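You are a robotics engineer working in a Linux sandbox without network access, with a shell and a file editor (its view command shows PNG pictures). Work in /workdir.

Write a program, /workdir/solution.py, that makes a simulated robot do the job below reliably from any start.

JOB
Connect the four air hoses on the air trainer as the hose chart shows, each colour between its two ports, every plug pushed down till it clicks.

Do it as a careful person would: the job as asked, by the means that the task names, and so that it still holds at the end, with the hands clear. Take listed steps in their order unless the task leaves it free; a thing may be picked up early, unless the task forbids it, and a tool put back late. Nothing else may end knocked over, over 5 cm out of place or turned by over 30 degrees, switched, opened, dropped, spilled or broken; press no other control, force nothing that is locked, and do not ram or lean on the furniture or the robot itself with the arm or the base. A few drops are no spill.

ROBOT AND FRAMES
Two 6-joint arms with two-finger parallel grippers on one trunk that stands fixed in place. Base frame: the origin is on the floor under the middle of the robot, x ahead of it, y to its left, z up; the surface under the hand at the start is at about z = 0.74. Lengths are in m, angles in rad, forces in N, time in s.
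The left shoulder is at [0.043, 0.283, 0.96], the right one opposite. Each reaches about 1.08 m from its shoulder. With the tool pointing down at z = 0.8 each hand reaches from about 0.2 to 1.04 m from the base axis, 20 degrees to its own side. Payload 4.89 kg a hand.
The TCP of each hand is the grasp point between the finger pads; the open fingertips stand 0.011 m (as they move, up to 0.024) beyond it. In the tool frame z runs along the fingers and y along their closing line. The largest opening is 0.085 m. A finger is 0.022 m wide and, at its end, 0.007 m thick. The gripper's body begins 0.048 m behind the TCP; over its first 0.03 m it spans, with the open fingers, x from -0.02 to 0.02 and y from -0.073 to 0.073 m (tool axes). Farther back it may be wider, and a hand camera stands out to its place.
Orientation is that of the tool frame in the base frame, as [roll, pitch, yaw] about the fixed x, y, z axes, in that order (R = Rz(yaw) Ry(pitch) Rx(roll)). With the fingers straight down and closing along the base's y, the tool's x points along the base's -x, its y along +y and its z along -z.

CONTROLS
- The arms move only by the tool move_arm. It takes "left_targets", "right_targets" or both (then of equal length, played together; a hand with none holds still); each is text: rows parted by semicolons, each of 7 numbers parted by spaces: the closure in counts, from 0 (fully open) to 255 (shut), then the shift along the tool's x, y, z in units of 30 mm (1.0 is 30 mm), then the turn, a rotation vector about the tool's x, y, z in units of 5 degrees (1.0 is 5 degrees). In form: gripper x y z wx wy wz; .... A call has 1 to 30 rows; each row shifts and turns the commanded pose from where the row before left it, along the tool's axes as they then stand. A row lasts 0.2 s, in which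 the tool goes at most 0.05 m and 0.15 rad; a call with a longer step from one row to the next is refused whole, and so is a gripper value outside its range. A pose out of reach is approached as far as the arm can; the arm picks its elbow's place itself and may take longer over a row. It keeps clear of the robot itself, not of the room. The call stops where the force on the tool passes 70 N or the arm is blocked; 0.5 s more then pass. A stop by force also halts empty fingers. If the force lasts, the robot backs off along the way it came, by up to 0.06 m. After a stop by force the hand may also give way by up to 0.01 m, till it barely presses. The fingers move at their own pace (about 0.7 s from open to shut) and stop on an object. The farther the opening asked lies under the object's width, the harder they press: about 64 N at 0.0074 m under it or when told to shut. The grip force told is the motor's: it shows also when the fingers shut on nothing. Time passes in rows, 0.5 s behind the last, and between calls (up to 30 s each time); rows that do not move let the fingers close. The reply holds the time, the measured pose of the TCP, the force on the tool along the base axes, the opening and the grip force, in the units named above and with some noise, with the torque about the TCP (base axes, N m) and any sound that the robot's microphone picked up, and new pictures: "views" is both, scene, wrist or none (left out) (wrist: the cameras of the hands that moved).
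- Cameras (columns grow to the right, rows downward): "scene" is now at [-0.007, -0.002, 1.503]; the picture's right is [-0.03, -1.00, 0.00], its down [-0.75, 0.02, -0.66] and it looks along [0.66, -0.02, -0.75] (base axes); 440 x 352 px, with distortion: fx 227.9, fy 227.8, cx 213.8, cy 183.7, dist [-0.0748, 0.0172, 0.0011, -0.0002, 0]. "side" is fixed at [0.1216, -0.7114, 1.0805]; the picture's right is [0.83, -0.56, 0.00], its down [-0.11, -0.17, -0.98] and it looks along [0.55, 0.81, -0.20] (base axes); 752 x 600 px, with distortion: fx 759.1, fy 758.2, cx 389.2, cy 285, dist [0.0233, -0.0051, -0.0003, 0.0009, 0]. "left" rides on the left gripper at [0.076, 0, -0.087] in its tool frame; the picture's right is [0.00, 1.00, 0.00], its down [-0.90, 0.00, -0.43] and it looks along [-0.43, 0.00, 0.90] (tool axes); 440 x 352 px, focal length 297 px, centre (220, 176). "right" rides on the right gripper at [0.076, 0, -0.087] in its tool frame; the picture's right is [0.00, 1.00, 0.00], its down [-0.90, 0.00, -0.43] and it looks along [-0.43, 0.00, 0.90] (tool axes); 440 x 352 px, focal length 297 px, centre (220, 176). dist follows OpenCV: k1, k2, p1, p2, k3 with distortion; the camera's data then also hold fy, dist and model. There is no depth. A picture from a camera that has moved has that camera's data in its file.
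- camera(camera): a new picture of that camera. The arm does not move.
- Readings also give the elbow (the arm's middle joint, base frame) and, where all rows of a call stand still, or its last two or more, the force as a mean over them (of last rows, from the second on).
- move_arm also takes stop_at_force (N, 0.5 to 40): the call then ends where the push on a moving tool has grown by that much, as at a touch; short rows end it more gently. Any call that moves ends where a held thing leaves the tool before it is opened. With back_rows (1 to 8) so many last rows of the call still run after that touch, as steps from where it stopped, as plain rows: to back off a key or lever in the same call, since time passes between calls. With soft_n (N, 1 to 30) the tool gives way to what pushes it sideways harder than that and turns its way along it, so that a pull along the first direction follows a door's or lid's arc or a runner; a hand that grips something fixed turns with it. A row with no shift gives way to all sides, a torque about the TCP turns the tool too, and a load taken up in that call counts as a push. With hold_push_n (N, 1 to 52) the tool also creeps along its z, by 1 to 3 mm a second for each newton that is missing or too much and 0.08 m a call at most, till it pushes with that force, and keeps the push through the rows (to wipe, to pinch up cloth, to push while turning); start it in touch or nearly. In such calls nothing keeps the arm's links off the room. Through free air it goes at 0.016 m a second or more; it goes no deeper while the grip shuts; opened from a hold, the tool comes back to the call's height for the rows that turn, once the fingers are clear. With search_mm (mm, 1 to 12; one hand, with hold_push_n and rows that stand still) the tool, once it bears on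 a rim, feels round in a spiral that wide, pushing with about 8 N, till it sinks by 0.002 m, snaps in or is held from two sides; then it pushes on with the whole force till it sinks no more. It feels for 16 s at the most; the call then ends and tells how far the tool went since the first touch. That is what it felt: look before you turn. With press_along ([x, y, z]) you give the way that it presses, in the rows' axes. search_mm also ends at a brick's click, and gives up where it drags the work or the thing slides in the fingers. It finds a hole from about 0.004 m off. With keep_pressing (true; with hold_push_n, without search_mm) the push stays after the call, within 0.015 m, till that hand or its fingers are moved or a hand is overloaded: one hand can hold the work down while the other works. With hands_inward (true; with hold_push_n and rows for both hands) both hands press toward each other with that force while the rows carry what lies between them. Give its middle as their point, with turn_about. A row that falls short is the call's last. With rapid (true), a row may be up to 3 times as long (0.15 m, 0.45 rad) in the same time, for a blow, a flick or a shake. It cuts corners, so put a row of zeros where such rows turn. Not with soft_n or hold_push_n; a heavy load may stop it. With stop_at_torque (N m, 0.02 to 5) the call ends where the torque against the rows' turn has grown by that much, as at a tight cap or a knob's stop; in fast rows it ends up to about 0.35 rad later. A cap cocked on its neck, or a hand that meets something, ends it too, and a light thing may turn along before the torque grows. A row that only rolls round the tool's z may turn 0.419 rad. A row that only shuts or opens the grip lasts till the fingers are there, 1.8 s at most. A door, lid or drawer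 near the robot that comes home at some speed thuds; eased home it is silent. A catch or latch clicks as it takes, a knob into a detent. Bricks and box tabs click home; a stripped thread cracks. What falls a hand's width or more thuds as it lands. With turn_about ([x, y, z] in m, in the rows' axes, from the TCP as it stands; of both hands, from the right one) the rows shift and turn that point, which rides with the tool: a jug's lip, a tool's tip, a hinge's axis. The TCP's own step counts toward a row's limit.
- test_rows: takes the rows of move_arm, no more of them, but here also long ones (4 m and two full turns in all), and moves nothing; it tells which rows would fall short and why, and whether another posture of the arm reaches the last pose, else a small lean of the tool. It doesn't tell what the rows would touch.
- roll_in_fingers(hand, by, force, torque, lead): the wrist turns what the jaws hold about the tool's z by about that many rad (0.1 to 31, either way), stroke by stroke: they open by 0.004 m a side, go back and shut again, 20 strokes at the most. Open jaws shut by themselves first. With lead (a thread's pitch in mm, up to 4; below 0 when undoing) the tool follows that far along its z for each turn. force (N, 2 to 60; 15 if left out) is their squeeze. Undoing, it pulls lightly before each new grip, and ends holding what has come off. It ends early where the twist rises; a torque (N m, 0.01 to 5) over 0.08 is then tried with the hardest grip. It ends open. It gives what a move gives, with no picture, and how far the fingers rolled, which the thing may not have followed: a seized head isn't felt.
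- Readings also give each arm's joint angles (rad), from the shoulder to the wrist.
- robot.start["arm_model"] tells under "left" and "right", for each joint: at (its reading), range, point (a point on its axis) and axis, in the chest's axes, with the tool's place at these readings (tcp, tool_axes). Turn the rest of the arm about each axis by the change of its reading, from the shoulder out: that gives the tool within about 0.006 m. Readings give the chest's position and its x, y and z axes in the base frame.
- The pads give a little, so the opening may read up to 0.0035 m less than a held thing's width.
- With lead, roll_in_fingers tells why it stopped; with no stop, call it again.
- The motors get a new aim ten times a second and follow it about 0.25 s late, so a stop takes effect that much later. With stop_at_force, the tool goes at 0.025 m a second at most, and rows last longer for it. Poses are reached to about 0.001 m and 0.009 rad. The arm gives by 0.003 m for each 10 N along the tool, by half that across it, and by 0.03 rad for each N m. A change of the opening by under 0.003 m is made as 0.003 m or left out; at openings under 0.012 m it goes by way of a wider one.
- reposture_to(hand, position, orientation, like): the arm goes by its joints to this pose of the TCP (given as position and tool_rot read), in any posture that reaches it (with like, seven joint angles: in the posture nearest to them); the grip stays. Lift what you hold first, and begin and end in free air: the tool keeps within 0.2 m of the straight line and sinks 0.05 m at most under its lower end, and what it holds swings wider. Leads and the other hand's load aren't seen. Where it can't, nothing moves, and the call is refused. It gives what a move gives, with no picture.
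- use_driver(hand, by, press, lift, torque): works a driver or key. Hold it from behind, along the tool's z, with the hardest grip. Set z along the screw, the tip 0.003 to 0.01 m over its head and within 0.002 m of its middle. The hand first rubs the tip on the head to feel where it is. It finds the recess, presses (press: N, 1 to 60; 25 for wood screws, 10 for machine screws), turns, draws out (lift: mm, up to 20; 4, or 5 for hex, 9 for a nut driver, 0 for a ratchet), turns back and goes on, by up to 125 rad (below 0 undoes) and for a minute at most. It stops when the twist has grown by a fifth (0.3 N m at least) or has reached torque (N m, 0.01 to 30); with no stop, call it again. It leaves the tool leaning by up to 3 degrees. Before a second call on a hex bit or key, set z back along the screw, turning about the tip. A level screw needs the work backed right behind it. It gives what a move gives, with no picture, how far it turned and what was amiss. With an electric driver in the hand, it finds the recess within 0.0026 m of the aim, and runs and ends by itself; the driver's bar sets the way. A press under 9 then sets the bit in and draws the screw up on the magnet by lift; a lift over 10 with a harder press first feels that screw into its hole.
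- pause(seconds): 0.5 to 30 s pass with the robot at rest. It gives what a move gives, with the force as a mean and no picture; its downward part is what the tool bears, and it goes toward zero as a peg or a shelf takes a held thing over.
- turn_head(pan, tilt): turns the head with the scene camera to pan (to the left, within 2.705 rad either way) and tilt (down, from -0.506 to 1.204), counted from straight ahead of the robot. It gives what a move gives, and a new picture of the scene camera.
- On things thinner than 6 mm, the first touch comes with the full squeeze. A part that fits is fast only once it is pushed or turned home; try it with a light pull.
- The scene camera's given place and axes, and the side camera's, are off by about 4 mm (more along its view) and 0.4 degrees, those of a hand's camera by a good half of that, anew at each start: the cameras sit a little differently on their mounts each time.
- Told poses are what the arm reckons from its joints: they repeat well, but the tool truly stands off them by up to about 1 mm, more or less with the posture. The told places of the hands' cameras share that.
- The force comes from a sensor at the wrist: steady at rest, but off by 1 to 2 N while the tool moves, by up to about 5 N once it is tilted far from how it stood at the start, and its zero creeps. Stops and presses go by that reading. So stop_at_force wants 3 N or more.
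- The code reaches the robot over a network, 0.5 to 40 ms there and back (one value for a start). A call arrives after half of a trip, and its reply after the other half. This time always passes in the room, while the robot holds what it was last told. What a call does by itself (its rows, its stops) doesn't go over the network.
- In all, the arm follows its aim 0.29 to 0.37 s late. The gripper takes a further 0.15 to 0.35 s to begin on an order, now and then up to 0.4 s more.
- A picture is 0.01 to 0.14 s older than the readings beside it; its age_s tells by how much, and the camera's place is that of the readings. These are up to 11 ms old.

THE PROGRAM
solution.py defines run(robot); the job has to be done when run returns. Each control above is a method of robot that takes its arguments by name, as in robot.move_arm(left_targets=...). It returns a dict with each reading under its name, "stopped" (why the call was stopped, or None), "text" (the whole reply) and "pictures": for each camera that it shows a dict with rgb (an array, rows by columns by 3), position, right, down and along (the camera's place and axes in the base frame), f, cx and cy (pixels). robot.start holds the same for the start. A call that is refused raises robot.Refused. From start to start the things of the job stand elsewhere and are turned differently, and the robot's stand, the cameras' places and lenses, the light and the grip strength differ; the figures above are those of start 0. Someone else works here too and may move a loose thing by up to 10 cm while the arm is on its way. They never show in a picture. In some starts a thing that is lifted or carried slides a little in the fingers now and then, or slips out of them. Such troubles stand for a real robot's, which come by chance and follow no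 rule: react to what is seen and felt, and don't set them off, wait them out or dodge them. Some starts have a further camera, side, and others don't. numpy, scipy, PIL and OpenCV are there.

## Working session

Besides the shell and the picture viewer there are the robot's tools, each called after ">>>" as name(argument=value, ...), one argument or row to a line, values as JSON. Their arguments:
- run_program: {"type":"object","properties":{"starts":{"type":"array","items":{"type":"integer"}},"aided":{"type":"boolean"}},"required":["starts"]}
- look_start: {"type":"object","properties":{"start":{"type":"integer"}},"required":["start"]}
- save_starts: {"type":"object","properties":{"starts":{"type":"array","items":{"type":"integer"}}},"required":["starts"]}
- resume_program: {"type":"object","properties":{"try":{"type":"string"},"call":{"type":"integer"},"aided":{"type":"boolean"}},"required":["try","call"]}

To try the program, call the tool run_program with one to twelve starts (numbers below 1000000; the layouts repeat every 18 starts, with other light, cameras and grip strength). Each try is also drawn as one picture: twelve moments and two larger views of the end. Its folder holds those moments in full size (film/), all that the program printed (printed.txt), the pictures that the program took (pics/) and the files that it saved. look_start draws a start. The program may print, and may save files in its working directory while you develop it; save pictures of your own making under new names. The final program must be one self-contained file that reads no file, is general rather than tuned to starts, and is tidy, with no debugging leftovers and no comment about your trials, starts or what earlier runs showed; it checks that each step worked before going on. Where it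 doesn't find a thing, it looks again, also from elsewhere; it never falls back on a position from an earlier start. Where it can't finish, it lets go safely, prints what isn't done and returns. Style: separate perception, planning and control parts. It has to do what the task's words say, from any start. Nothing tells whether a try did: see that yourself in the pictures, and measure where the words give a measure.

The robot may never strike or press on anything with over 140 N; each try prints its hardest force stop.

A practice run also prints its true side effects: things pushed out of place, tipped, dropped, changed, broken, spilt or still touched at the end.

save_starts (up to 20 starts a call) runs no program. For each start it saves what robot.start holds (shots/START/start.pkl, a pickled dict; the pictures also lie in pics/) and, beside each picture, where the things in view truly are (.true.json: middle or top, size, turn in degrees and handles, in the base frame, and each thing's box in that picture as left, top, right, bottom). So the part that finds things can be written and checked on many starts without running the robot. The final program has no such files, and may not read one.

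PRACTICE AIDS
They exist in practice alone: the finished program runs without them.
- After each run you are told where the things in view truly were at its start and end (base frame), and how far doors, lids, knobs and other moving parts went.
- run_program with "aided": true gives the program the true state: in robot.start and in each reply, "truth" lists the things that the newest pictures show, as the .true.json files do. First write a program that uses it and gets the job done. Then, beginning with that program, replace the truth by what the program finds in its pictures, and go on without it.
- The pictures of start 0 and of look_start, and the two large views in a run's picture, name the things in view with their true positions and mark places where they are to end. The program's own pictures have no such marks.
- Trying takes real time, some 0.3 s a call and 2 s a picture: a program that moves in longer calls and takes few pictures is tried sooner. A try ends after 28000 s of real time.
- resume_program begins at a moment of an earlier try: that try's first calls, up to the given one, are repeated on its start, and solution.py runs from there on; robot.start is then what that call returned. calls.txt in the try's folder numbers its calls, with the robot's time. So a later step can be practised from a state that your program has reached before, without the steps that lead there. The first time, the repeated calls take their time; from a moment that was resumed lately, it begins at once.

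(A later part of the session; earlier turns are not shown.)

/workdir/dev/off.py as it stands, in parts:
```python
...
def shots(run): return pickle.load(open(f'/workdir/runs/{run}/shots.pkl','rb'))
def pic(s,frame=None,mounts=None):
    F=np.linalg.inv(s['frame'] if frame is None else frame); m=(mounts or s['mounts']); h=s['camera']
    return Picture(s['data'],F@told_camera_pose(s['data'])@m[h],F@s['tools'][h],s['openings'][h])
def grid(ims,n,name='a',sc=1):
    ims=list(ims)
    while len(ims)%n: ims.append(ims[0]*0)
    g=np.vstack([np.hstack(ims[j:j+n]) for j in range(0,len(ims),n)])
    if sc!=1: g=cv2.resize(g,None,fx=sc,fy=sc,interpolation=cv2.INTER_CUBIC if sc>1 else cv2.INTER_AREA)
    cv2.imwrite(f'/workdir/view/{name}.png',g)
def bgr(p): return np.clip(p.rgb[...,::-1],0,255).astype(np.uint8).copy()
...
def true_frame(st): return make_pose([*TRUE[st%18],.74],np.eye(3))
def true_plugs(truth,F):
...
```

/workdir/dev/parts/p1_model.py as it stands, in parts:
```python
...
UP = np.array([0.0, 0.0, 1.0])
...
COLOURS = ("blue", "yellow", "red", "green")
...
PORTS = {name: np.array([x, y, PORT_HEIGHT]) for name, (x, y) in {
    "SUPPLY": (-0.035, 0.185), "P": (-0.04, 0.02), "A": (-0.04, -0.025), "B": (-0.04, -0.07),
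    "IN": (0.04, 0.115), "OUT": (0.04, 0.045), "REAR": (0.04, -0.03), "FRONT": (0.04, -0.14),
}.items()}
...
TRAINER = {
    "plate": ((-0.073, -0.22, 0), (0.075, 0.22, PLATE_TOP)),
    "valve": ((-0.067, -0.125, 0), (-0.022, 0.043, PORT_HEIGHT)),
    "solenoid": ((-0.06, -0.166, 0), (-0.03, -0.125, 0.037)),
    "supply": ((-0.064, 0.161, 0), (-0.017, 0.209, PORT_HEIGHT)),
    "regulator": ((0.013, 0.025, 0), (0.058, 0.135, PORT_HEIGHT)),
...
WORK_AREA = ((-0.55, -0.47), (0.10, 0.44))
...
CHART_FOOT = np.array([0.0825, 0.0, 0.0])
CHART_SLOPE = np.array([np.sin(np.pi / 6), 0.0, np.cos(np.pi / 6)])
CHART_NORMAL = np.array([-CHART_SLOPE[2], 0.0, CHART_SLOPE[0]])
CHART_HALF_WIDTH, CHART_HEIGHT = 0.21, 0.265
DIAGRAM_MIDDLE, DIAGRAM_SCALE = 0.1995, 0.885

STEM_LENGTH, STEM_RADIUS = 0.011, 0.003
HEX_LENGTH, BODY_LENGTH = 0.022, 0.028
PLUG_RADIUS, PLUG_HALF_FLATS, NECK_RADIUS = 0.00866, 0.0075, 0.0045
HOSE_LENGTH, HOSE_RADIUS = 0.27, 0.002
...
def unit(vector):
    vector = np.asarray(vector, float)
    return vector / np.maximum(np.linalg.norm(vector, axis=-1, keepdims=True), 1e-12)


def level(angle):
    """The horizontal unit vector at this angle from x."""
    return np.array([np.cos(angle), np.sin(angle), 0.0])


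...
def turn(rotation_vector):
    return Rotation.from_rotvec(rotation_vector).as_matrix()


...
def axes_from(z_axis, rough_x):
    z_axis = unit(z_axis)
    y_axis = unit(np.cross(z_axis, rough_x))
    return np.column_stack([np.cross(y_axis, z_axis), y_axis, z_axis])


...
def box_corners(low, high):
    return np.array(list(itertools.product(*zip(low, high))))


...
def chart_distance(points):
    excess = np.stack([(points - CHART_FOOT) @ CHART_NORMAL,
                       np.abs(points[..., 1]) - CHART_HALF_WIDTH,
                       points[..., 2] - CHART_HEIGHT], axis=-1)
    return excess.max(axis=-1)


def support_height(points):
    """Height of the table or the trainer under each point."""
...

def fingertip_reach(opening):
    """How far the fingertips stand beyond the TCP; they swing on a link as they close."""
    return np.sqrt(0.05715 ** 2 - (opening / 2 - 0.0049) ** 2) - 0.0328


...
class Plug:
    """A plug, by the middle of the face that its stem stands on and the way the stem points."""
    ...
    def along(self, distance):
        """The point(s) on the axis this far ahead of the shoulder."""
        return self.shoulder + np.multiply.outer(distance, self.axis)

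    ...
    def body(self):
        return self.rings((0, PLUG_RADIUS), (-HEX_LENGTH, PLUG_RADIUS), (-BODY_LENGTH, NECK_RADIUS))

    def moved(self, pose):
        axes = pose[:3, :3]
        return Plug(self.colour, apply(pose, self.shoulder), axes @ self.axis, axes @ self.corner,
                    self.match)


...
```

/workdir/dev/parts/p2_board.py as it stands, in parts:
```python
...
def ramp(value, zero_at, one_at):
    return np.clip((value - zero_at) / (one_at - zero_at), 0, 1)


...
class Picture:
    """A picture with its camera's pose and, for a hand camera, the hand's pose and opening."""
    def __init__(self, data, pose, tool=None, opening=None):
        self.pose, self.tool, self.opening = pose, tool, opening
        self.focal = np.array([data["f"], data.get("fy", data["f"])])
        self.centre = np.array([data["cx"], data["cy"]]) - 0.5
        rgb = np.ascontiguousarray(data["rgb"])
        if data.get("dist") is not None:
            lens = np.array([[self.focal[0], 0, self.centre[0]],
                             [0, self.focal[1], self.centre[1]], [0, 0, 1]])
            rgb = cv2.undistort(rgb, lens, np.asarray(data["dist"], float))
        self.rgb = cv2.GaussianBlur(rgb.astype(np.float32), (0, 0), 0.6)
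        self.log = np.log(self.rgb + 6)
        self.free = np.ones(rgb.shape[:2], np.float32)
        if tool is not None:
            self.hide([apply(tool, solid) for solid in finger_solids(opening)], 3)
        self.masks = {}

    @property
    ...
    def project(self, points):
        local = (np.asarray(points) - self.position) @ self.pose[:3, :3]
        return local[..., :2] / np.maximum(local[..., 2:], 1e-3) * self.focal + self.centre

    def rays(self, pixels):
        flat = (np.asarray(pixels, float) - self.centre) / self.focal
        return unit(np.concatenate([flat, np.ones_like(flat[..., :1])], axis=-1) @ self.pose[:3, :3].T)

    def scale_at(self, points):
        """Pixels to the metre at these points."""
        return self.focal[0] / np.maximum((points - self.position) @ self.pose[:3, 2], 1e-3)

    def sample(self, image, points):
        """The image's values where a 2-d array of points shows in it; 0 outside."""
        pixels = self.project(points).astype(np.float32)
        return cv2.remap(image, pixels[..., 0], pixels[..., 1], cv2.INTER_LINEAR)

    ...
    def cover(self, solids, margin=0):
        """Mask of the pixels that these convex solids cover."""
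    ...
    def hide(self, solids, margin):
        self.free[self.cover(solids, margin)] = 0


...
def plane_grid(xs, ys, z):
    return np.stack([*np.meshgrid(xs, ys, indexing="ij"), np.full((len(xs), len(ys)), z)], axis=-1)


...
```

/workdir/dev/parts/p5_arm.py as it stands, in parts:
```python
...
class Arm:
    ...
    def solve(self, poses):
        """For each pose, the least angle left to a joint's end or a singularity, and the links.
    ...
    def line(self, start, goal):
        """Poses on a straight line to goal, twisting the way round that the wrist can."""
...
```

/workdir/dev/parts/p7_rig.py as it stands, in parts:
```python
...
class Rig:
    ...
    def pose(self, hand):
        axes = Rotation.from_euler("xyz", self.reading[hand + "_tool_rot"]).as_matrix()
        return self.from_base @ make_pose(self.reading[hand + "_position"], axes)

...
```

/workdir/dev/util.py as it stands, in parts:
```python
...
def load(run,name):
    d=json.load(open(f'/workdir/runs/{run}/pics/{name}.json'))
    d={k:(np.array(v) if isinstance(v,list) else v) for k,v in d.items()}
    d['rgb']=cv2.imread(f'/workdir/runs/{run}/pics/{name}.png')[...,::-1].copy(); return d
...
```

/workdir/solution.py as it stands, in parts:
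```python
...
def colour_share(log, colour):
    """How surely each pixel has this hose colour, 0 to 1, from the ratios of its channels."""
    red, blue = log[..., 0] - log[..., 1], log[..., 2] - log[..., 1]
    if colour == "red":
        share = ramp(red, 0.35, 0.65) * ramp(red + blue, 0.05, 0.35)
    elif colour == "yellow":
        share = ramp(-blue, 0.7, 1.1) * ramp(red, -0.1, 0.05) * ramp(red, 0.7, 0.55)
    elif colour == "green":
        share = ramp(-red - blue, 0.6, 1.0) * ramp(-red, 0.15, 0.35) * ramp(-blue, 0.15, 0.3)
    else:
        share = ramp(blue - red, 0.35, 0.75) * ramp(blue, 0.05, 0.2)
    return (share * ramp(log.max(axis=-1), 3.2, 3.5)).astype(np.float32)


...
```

```bash
cd /workdir/dev && cat > parts/p3_plug.py <<'E'
# ---- hoses and plugs ----

def colour_share(log, colour, strict=False):
    """How surely each pixel has this hose colour, 0 to 1, from the ratios of its channels.

    Where strict, the duller blue of the valve and yellow of brass don't count.
    """
    red, blue = log[..., 0] - log[..., 1], log[..., 2] - log[..., 1]
    if colour == "red":
        share = ramp(red, 0.3, 0.6) * ramp(red + blue, 0.05, 0.35)
    elif colour == "yellow":
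        share = ramp(-blue - 0.25 * strict, 0.6, 1.0) * ramp(red, -0.1, 0.05) * ramp(red, 0.7, 0.55)
    elif colour == "green":
        share = ramp(-red - blue, 0.6, 1.0) * ramp(-red, 0.15, 0.35) * ramp(-blue, 0.15, 0.3)
    else:
        share = np.where(strict, ramp(blue - red, 0.8, 1.0), ramp(blue - red, 0.35, 0.7))
        share = share * ramp(blue, 0.03, 0.18)
    return (share * ramp(log.max(axis=-1), 3.2, 3.5)).astype(np.float32)


def range_to_room(eye, rays):
    """How far each ray goes till it meets the table, the trainer or the chart."""
    inverse = 1 / np.where(np.abs(rays) < 1e-6, 1e-6, rays)
    nearest = np.where(rays[..., 2] < 0, -eye[2] * inverse[..., 2], 2.0)
    for box in TRAINER.values():
        first, second = ((np.asarray(corner) - eye) * inverse for corner in box)
        enter, leave = np.minimum(first, second).max(axis=-1), np.maximum(first, second).min(axis=-1)
        nearest = np.where((enter < leave) & (enter > 0), np.minimum(enter, nearest), nearest)
    to_chart = ((CHART_FOOT - eye) @ CHART_NORMAL) / np.minimum(rays @ CHART_NORMAL, -1e-6)
    on_chart = (chart_distance(eye + to_chart[..., None] * rays) < 0.001) & (to_chart > 0)
    return np.minimum(np.where(on_chart, np.minimum(to_chart, nearest), nearest), 2.0)


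class HosePicture(Picture):
    """A hand camera's picture in the trainer's frame, with the share of each hose colour."""

    def __init__(self, data, pose, tool, opening):
        super().__init__(data, pose, tool, opening)
        height, width = self.free.shape
        pixels = np.stack(np.meshgrid(np.arange(0, width, 2), np.arange(0, height, 2)), axis=-1) + 0.5
        self.range = cv2.resize(range_to_room(self.position, self.rays(pixels)).astype(np.float32),
                                (width, height), interpolation=cv2.INTER_NEAREST)
        valve = self.cover([box_corners(*TRAINER["valve"])], 3)
        brass = self.cover([box_corners(*TRAINER["supply"])]
                           + [box_corners(port - [0.01, 0.01, 0], port + [0.01, 0.01, 0])
                              for port in PORTS.values()], 2)
        strict = {"blue": valve, "yellow": brass}
        self.shares = np.dstack([colour_share(self.log, colour, strict.get(colour, False))
                                 for colour in COLOURS])
        self.hide([CHART_FOOT + np.array([up * CHART_SLOPE + [0, y, 0] for up in ups for y in ys])
                   for ups, ys in CHART_COLOURED], 1)

    def share(self, colour):
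        return np.ascontiguousarray(self.shares[..., COLOURS.index(colour)])

    def sees(self, points, slack=0.003):
        """Which of a 2-d array of points are in view and not behind the fingers or the trainer."""
        offset = points - self.position
        return ((self.sample(self.free, points) > 0.5) & (offset @ self.pose[:3, 2] > 0.03)
                & (np.linalg.norm(offset, axis=-1) < self.sample(self.range, points) + slack))


class Cutout:
    """What one picture shows of a colour around a point, on the plane there that faces it."""

    def __init__(self, picture, colour, centre):
        self.eye, self.colour = picture.position, colour
        self.distance = np.linalg.norm(centre - self.eye)
        self.axes = axes_from(centre - self.eye, picture.pose[:3, 0])
        offsets = np.arange(-0.036, 0.0361, 0.001)
        flat = plane_grid(offsets, offsets, 0)
        points = centre + flat @ self.axes.T
        shares = picture.sample(picture.shares, points)
        self.image = shares[..., COLOURS.index(colour)]
        others = cv2.dilate(shares.sum(axis=-1) - self.image, np.ones((3, 3), np.uint8))
        self.used = (picture.sees(points, 0.018) & (others < 0.4)
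                     & (np.linalg.norm(flat, axis=-1) <= offsets[-1]))
        self.points = flat[self.used][:, :2].astype(np.float32)
        self.pixel = 1 / picture.scale_at(centre)
        self.soften(0)

    def soften(self, blur):
        """Blur both the picture and the outlines that are compared with it."""
        self.edge = 0.55 * np.hypot(blur, max(0.0007, 0.7 * self.pixel))
        image = self.image
        if blur:
            used = self.used.astype(np.float32)
            image = (cv2.GaussianBlur(image * used, (0, 0), blur / 0.001)
                     / np.maximum(cv2.GaussianBlur(used, (0, 0), blur / 0.001), 1e-3))
        self.values = image[self.used]

    def flatten(self, points):
        local = (points - self.eye) @ self.axes
        return (local[:, :2] * (self.distance / local[:, 2:])).astype(np.float32)

    def outside_body(self, plug):
        outline = cv2.convexHull(self.flatten(plug.body()))[:, 0]
        normals = unit(np.roll(outline, -1, axis=0) - outline)[:, ::-1].astype(np.float32) * np.float32([1, -1])
        return (normals @ self.points.T - (normals * outline).sum(axis=1)[:, None]).max(axis=0)

    def from_axis(self, plug, start, end):
        start, end = self.flatten(plug.along(np.array([start, end])))
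        offset, way = self.points - start, end - start
        offset = offset - np.clip(offset @ way / (way @ way + 1e-12), 0, 1)[:, None] * way
        return np.hypot(offset[:, 0], offset[:, 1])

    def compare(self, plug, swell=0.0):
        """The share that the plug and the start of its hose should show, and the share seen."""
        def soft(outside):
            return 0.5 - 0.5 * np.tanh((outside - swell * self.pixel) / (2 * self.edge))

        hose = self.from_axis(plug, -HEX_LENGTH, -BODY_LENGTH - 0.014)
        expected = np.maximum(soft(self.outside_body(plug)),
                              soft(hose - HOSE_RADIUS) - soft(hose + HOSE_RADIUS))
        if self.colour == "yellow":   # the brass stem may or may not pass for yellow
            stem = soft(self.from_axis(plug, 0, STEM_LENGTH - 0.002) - STEM_RADIUS - 0.0005)
            expected = np.maximum(expected, 0.8 * np.minimum(stem, self.values))
        return expected, self.values

    def match(self, plug, swell):
        """How well the plug's outline fits, 0 to 1, and the area of it that is in view."""
        expected, seen = self.compare(plug, swell)
        near = self.outside_body(plug) < 0.005
        overlap = np.minimum(expected, seen)[near].sum() / (np.maximum(expected, seen)[near].sum() + 1e-6)
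        return overlap, expected[near].sum() * 1e-6


def resting(plug):
    """How far the plug is from lying level on what is under it, in units of the usual error."""
    corners = plug.body()
    gap = (corners[:, 2] - support_height(corners)).min()
    return np.array([np.arcsinh(gap / 0.001), np.arcsinh(plug.axis[2] / 0.07)])


def fit_plug(pictures, guess, prior=resting, blurs=(0.002, 0.0)):
    """Move the guess till its outline fits the pictures; prior gives further misfits to weigh."""
    cutouts = [Cutout(picture, guess.colour, guess.along(-0.018)) for picture in pictures]
    cutouts = [cutout for cutout in cutouts if len(cutout.points) > 200]
    if not cutouts:
        return Plug(guess.colour, guess.shoulder, guess.axis)

    def varied(values):
        axes = turn(values[3:6] / 0.015)
        middle = guess.middle + values[:3]
        axis = axes @ guess.axis
        return Plug(guess.colour, middle + axis * BODY_LENGTH / 2, axis, axes @ guess.corner)

    def misfits(values):
        plug, swell = varied(values), values[6] * 1000
        return np.concatenate([np.subtract(*cutout.compare(plug, swell)) * 0.09 / cutout.distance
                               for cutout in cutouts] + [prior(plug), [swell / 0.5]])

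    values = np.zeros(7)
    for blur in blurs:
        for cutout in cutouts:
            cutout.soften(blur)
        values = descend(misfits, values, 0.00005)
    plug = varied(values)
    matches = np.array([cutout.match(plug, values[6] * 1000) for cutout in cutouts])
    in_view = matches[:, 1] > 0.00012
    plug.match = float(matches[in_view, 0].min()) if in_view.any() else 0.0
    return plug


def descend(misfits, values, step):
    """Damped Gauss-Newton search for the values with the least squared misfits."""
    errors, damping = misfits(values), 1e-3
    for _ in range(12):
        slopes = np.array([misfits(values + change) - errors for change in step * np.eye(len(values))])
        normal = slopes @ slopes.T
        for _ in range(6):
            move = -step * np.linalg.solve(normal + damping * np.eye(len(values)), slopes @ errors)
            trial = misfits(values + move)
            if trial @ trial < errors @ errors:
                values, errors, damping = values + move, trial, damping / 4
                break
            damping *= 8
        if np.abs(move).max() < step:
            break
    return values


def plug_near(pictures, colour, middle):
    """The plug whose body is at about this point, however it is turned."""
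    cutouts = [Cutout(picture, colour, middle) for picture in pictures]
    for cutout in cutouts:
        cutout.soften(0.002)

    def misfit(plug):
        return (sum((np.subtract(*cutout.compare(plug)) ** 2).sum() for cutout in cutouts)
                + 8 * abs(plug.axis[2]))

    axes = [-UP] + [np.cos(dip) * level(heading) - np.sin(dip) * UP
                    for dip in (0, 0.8, -0.6) for heading in np.arange(16) * np.pi / 8]
    guesses = sorted((Plug(colour, middle + 0.013 * axis, axis) for axis in axes), key=misfit)
    reverse = next(guess for guess in guesses if guess.axis @ guesses[0].axis < 0.2)
    fits = [fit_plug(pictures, guess) for guess in (guesses[0], reverse)]
    for cutout in cutouts:
        cutout.soften(0)
    return min(fits, key=misfit)


def find_plugs(pictures, colour, known=()):
    """The plugs of this colour in the work area, best first, but for the known ones."""
    thick = []
    for picture in pictures:
        radius = 0.0075 * picture.focal[0] / np.median(picture.range)
        disc = cv2.getStructuringElement(cv2.MORPH_ELLIPSE, (2 * round(radius) + 1,) * 2)
        thick.append(cv2.filter2D(picture.share(colour) * picture.free, -1, disc / disc.sum()))
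    found = []
    for picture, image in zip(pictures, thick):
        left = np.where(picture.cover([plug.body() for plug in (*known, *found)], 6), 0, image)
        for _ in range(8):
            _, peak, _, pixel = cv2.minMaxLoc(cv2.GaussianBlur(left, (0, 0), 2))
            if peak < 0.5:
                break
            reach = picture.range[pixel[::-1]]
            cv2.circle(left, pixel, round(0.018 * picture.focal[0] / reach), 0, -1)
            points = picture.position + np.outer(reach - np.arange(0.007, 0.16, 0.002), picture.rays(pixel))
            agreement = np.min([np.where(other.sees(points[None]), other.sample(other_image, points[None]), 0.6)[0]
                                for other, other_image in zip(pictures, thick)], axis=0)
            middle = points[np.argmax(agreement - 2 * np.abs(points[:, 2] - support_height(points) - PLUG_HALF_FLATS))]
            if not in_work_area(middle):
                continue
            plug = plug_near(pictures, colour, middle)
            if plug.match > 0.5 and all(np.linalg.norm(plug.middle - other.middle) > 0.012
                                        for other in (*known, *found)):
                found.append(plug)
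                left[picture.cover([plug.body()], 6)] = 0
    return sorted(found, key=lambda plug: -plug.match)


E
python3 - <<'E'
import re
p='/workdir/dev/parts/p1_model.py'; s=open(p).read()
s=s.replace("DIAGRAM_MIDDLE, DIAGRAM_SCALE = 0.1995, 0.885\n","DIAGRAM_MIDDLE, DIAGRAM_SCALE = 0.1995, 0.885\nCHART_COLOURED = (((0.047, 0.121), (0.147, 0.194)), ((0.152, 0.246), (-0.135, 0.177)))\n")
s=s.replace('''def fingertip_reach''','''def in_work_area(points):
    return ((points[..., :2] > WORK_AREA[0]) & (points[..., :2] < WORK_AREA[1])).all(axis=-1)


def fingertip_reach''')
open(p,'w').write(s)
p='/workdir/dev/parts/p2_board.py'; s=open(p).read()
s=s.replace("        self.masks = {}\n","")
open(p,'w').write(s)
p='/workdir/dev/off.py'; s=open(p).read()
s=s.replace("return Picture(","return HosePicture(")
s+='''
def draw(im,p,plug,col=(255,0,255),sc=1):
    P=lambda x: ((p.project(x)+0.5)*sc-0.5)
    h=cv2.convexHull((P(plug.body())*16).astype(np.int32)); cv2.polylines(im,[h],True,col,1,cv2.LINE_AA,4)
    a,b=(P(plug.along(np.array([0,0.011])))*16).astype(int); cv2.line(im,tuple(map(int,a)),tuple(map(int,b)),col,1,cv2.LINE_AA,4)
def crop(p,c,plugs=(),half=0.04,size=220,mask=None):
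    u=p.project(c); sc=size/(2*half*p.scale_at(c))
    src=bgr(p) if mask is None else cv2.cvtColor((p.share(mask)*(155+100*p.free)+60*(1-p.free)).clip(0,255).astype(np.uint8),cv2.COLOR_GRAY2BGR)
    A=np.array([[sc,0,size/2-u[0]*sc],[0,sc,size/2-u[1]*sc]]); im=cv2.warpAffine(src,A,(size,size),flags=cv2.INTER_LINEAR)
    for q,col in zip(plugs,[(255,0,255),(255,255,255),(0,255,255)]):
        P=lambda x:(((p.project(x)-u)*sc+size/2)*16).astype(np.int32)
        cv2.polylines(im,[cv2.convexHull(P(q.body()))],True,col,1,cv2.LINE_AA,4); cv2.polylines(im,[P(q.along(np.array([0,0.011])))],False,col,1,cv2.LINE_AA,4)
    return im
'''
open(p,'w').write(s)
E
cat > t9.py <<'E'
from off import *
for st in (0,4,5,10,11,16):
    S=shots(f'006_start{st}'); T,M=pickle.load(open(f'cal{st}.pkl','rb'))
    t=time.time(); ps=[pic(S[i],T,M) for i in (5,10)]; t1=time.time()-t
    tr=true_plugs(S[5]['truth'],T)+true_plugs(S[10]['truth'],T)
    print('start',st)
    for c in COLOURS:
        for q in find_plugs(ps,c):
            b=min([x for x in tr if x.colour==c],key=lambda x:np.linalg.norm(x.middle-q.middle))
            print('  ',c,round(q.match,2),((q.middle-b.middle)*1000).round(1),round(np.degrees(np.arccos(min(1,q.axis@b.axis)))),end='')
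        print()
    print(t1,time.time()-t)
E
python3 t9.py
```

```text
start 0
   blue 0.91 [ 0.3 -1.3  0.4] 1   blue 0.89 [-1.2  2.   0.9] 1   blue 0.61 [ -4.5 -98.    0.7] 13   blue 0.59 [ -1.5 -68.2   0.7] 174
   yellow 0.86 [ 1.2 -0.8  0.8] 1   yellow 0.86 [-0.5  1.6  0.7] 3
   red 0.9 [-1.6  1.   0.4] 1   red 0.88 [-0.5 -1.9  0.8] 2
   green 0.92 [-2.3  0.7  1.2] 1   green 0.83 [ 0.8 -1.3  0.1] 1
0.18156695365905762 2.470238208770752
start 4
   blue 0.91 [-0.5  1.2  0.4] 1   blue 0.89 [-1.3 -2.1  0.6] 1
   yellow 0.91 [0.  1.  0.4] 2   yellow 0.89 [ 0.5 -1.3  0.4] 1
   red 0.92 [-1.6 -1.3  1.2] 2   red 0.91 [-0.6  2.2  1. ] 2
   green 0.91 [-0.5 -1.   0.8] 1   green 0.91 [-0.2  1.1 -0.6] 1
0.16190290451049805 2.3963942527770996
start 5
   blue 0.92 [-0.8  0.1  0.2] 1   blue 0.83 [-0.2 -3.   0.4] 1
   yellow 0.89 [ 0.3 -0.6  0.7] 3   yellow 0.88 [0.1 0.9 0.4] 2
   red 0.91 [ 0.  -2.3  1.2] 1   red 0.89 [-1.4  1.1  1.1] 2
   green 0.9 [-0.8  1.7  0.6] 2   green 0.89 [ 0.  -2.1  0.9] 1
0.15638303756713867 2.4675755500793457
start 10
   blue 0.93 [-0.4  1.1  0.4] 0   blue 0.89 [-0.9 -1.1  0.1] 1
   yellow 0.89 [0.2 1.9 0. ] 1   yellow 0.89 [ 0.  -1.5  0.6] 1
   red 0.91 [-1.9  0.3  1.3] 1   red 0.87 [-0.2  2.3  0.4] 1
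   green 0.91 [-1.4 -1.5  0.6] 0   green 0.88 [-0.2  1.9  0.4] 2
0.15139436721801758 1.8015573024749756
start 11
   blue 0.91 [-2.4  0.7 -0.4] 1   blue 0.84 [-0.3 -2.  -0.3] 2
   yellow 0.91 [ 0.4  0.9 -0. ] 2   yellow 0.88 [-0.6  2.  -0.7] 1
   red 0.91 [ 0.1 -0.7  0.3] 1   red 0.89 [-1.9  0.9  0. ] 1
   green 0.93 [-1.7  1.   0.1] 2   green 0.9 [-0.2 -0.3  0.1] 1
0.14323139190673828 2.004023790359497
start 16
   blue 0.91 [-1.4 -1.8  0.5] 3   blue 0.9 [-0.9  1.6 -0.3] 3
   yellow 0.92 [ 0.3  0.1 -0. ] 2   yellow 0.92 [ 0.2 -0.8  0.4] 0
   red 0.91 [-0.3  1.3  0.2] 2   red 0.82 [ 0.5  0.8 -2.3] 3
   green 0.91 [-1.2 -1.8  0.2] 2   green 0.9 [ 0.5  2.  -0.2] 1
0.14475560188293457 1.7493627071380615
```

```bash
cd /workdir/dev && cat > t10.py <<'E'
from off import *
st=0;S=shots(f'006_start{st}'); T,M=pickle.load(open(f'cal{st}.pkl','rb'))
ps=[pic(S[i],T,M) for i in (5,10)]
ims=[]
for q in find_plugs(ps,'blue')[1:]:
    print(q.middle,q.axis)
    ims+=[crop(ps[0],q.middle,[q]),crop(ps[0],q.middle,[q],mask='blue')]
S=shots('007_start0'); F=true_frame(0)
for c,idx in (('blue',(1,2,3,8)),('blue',(15,16,17,19)),('yellow',(26,27,28,33)),('yellow',(40,41,42,44))):
    ps=[pic(S[i],F,M) for i in idx]
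    tr=min([q for q in true_plugs(S[idx[0]-1]['truth'],F) if q.colour==c],key=lambda q:np.linalg.norm(q.middle-ps[1].tool[:3,3]))
    q=plug_near(ps[:2],c,tr.middle+[0.002,0.001,0]); print(c,round(q.match,2),((q.middle-tr.middle)*1000).round(1),q.axis,tr.axis)
    h0=q.moved(np.linalg.inv(ps[2].tool))
    def hp(tool,ref):
        def prior(pl):
            l=pl.moved(np.linalg.inv(tool)); return np.concatenate([np.arcsinh((l.middle-ref.middle)/[0.002,0.0007,0.002]),np.arcsinh((l.axis-ref.axis)/0.08)])
        return prior
    q2=fit_plug(ps[2:3],q,hp(ps[2].tool,h0)); h1=q2.moved(np.linalg.inv(ps[2].tool))
    q3=fit_plug(ps[3:],h0.moved(ps[3].tool),hp(ps[3].tool,h0)); h2=q3.moved(np.linalg.inv(ps[3].tool))
    for h in (h0,h1,h2): print('    ',(h.along(0.011)*1000).round(1),round(np.degrees(np.arctan2(h.axis[0],h.axis[2])),1),round(h.match,2))
    ims+=[crop(ps[0],q.middle,[q],0.03),crop(ps[1],q.middle,[q],0.03),crop(ps[2],q.middle,[q2],0.03),crop(ps[2],q.middle,[q2],0.03,mask=c),crop(ps[3],q3.middle,[q3],0.03),crop(ps[3],q3.middle,[q3],0.03,mask=c)]
grid(ims,6)
E
python3 t10.py
```

```text
[-0.1488 -0.032   0.0083] [-0.0649 -0.9979  0.0028]
[-0.1365  0.1631  0.0081] [0.2732 0.962  0.0034]
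[-0.1335  0.1929  0.0081] [ 0.062  -0.9981 -0.0032]
blue 0.92 [0.5 0.2 1.4] [ 0.0655  0.9976 -0.021 ] [0.0555 0.9985 0.    ]
     [14.3  0.2 41.4] 43.8 0.92
     [14.4 -0.  41. ] 43.3 0.9
     [14.7 -0.1 41.9] 45.2 0.92
blue 0.92 [ 0.8 -0.5  1.4] [-0.1687  0.9852 -0.0306] [-0.1644  0.9864  0.    ]
     [13.1  1.5 40.5] 43.2 0.92
     [13.4  1.  40.2] 43.0 0.88
     [13.6  1.1 41.1] 43.5 0.84
yellow 0.91 [ 0.6 -0.   0.7] [-0.017   0.9998 -0.0038] [0. 1. 0.]
     [14.   0.4 40.6] 44.9 0.91
     [14.1  0.2 40.7] 45.1 0.88
     [14.   0.5 41. ] 44.7 0.77
yellow 0.9 [-0.   0.   1.2] [-0.3026  0.953  -0.0114] [-0.2822  0.9594  0.    ]
     [14.4 -0.4 40.8] 43.9 0.9
     [14.7  0.  40.9] 44.1 0.88
     [14.4  0.9 42.8] 44.6 0.78
```

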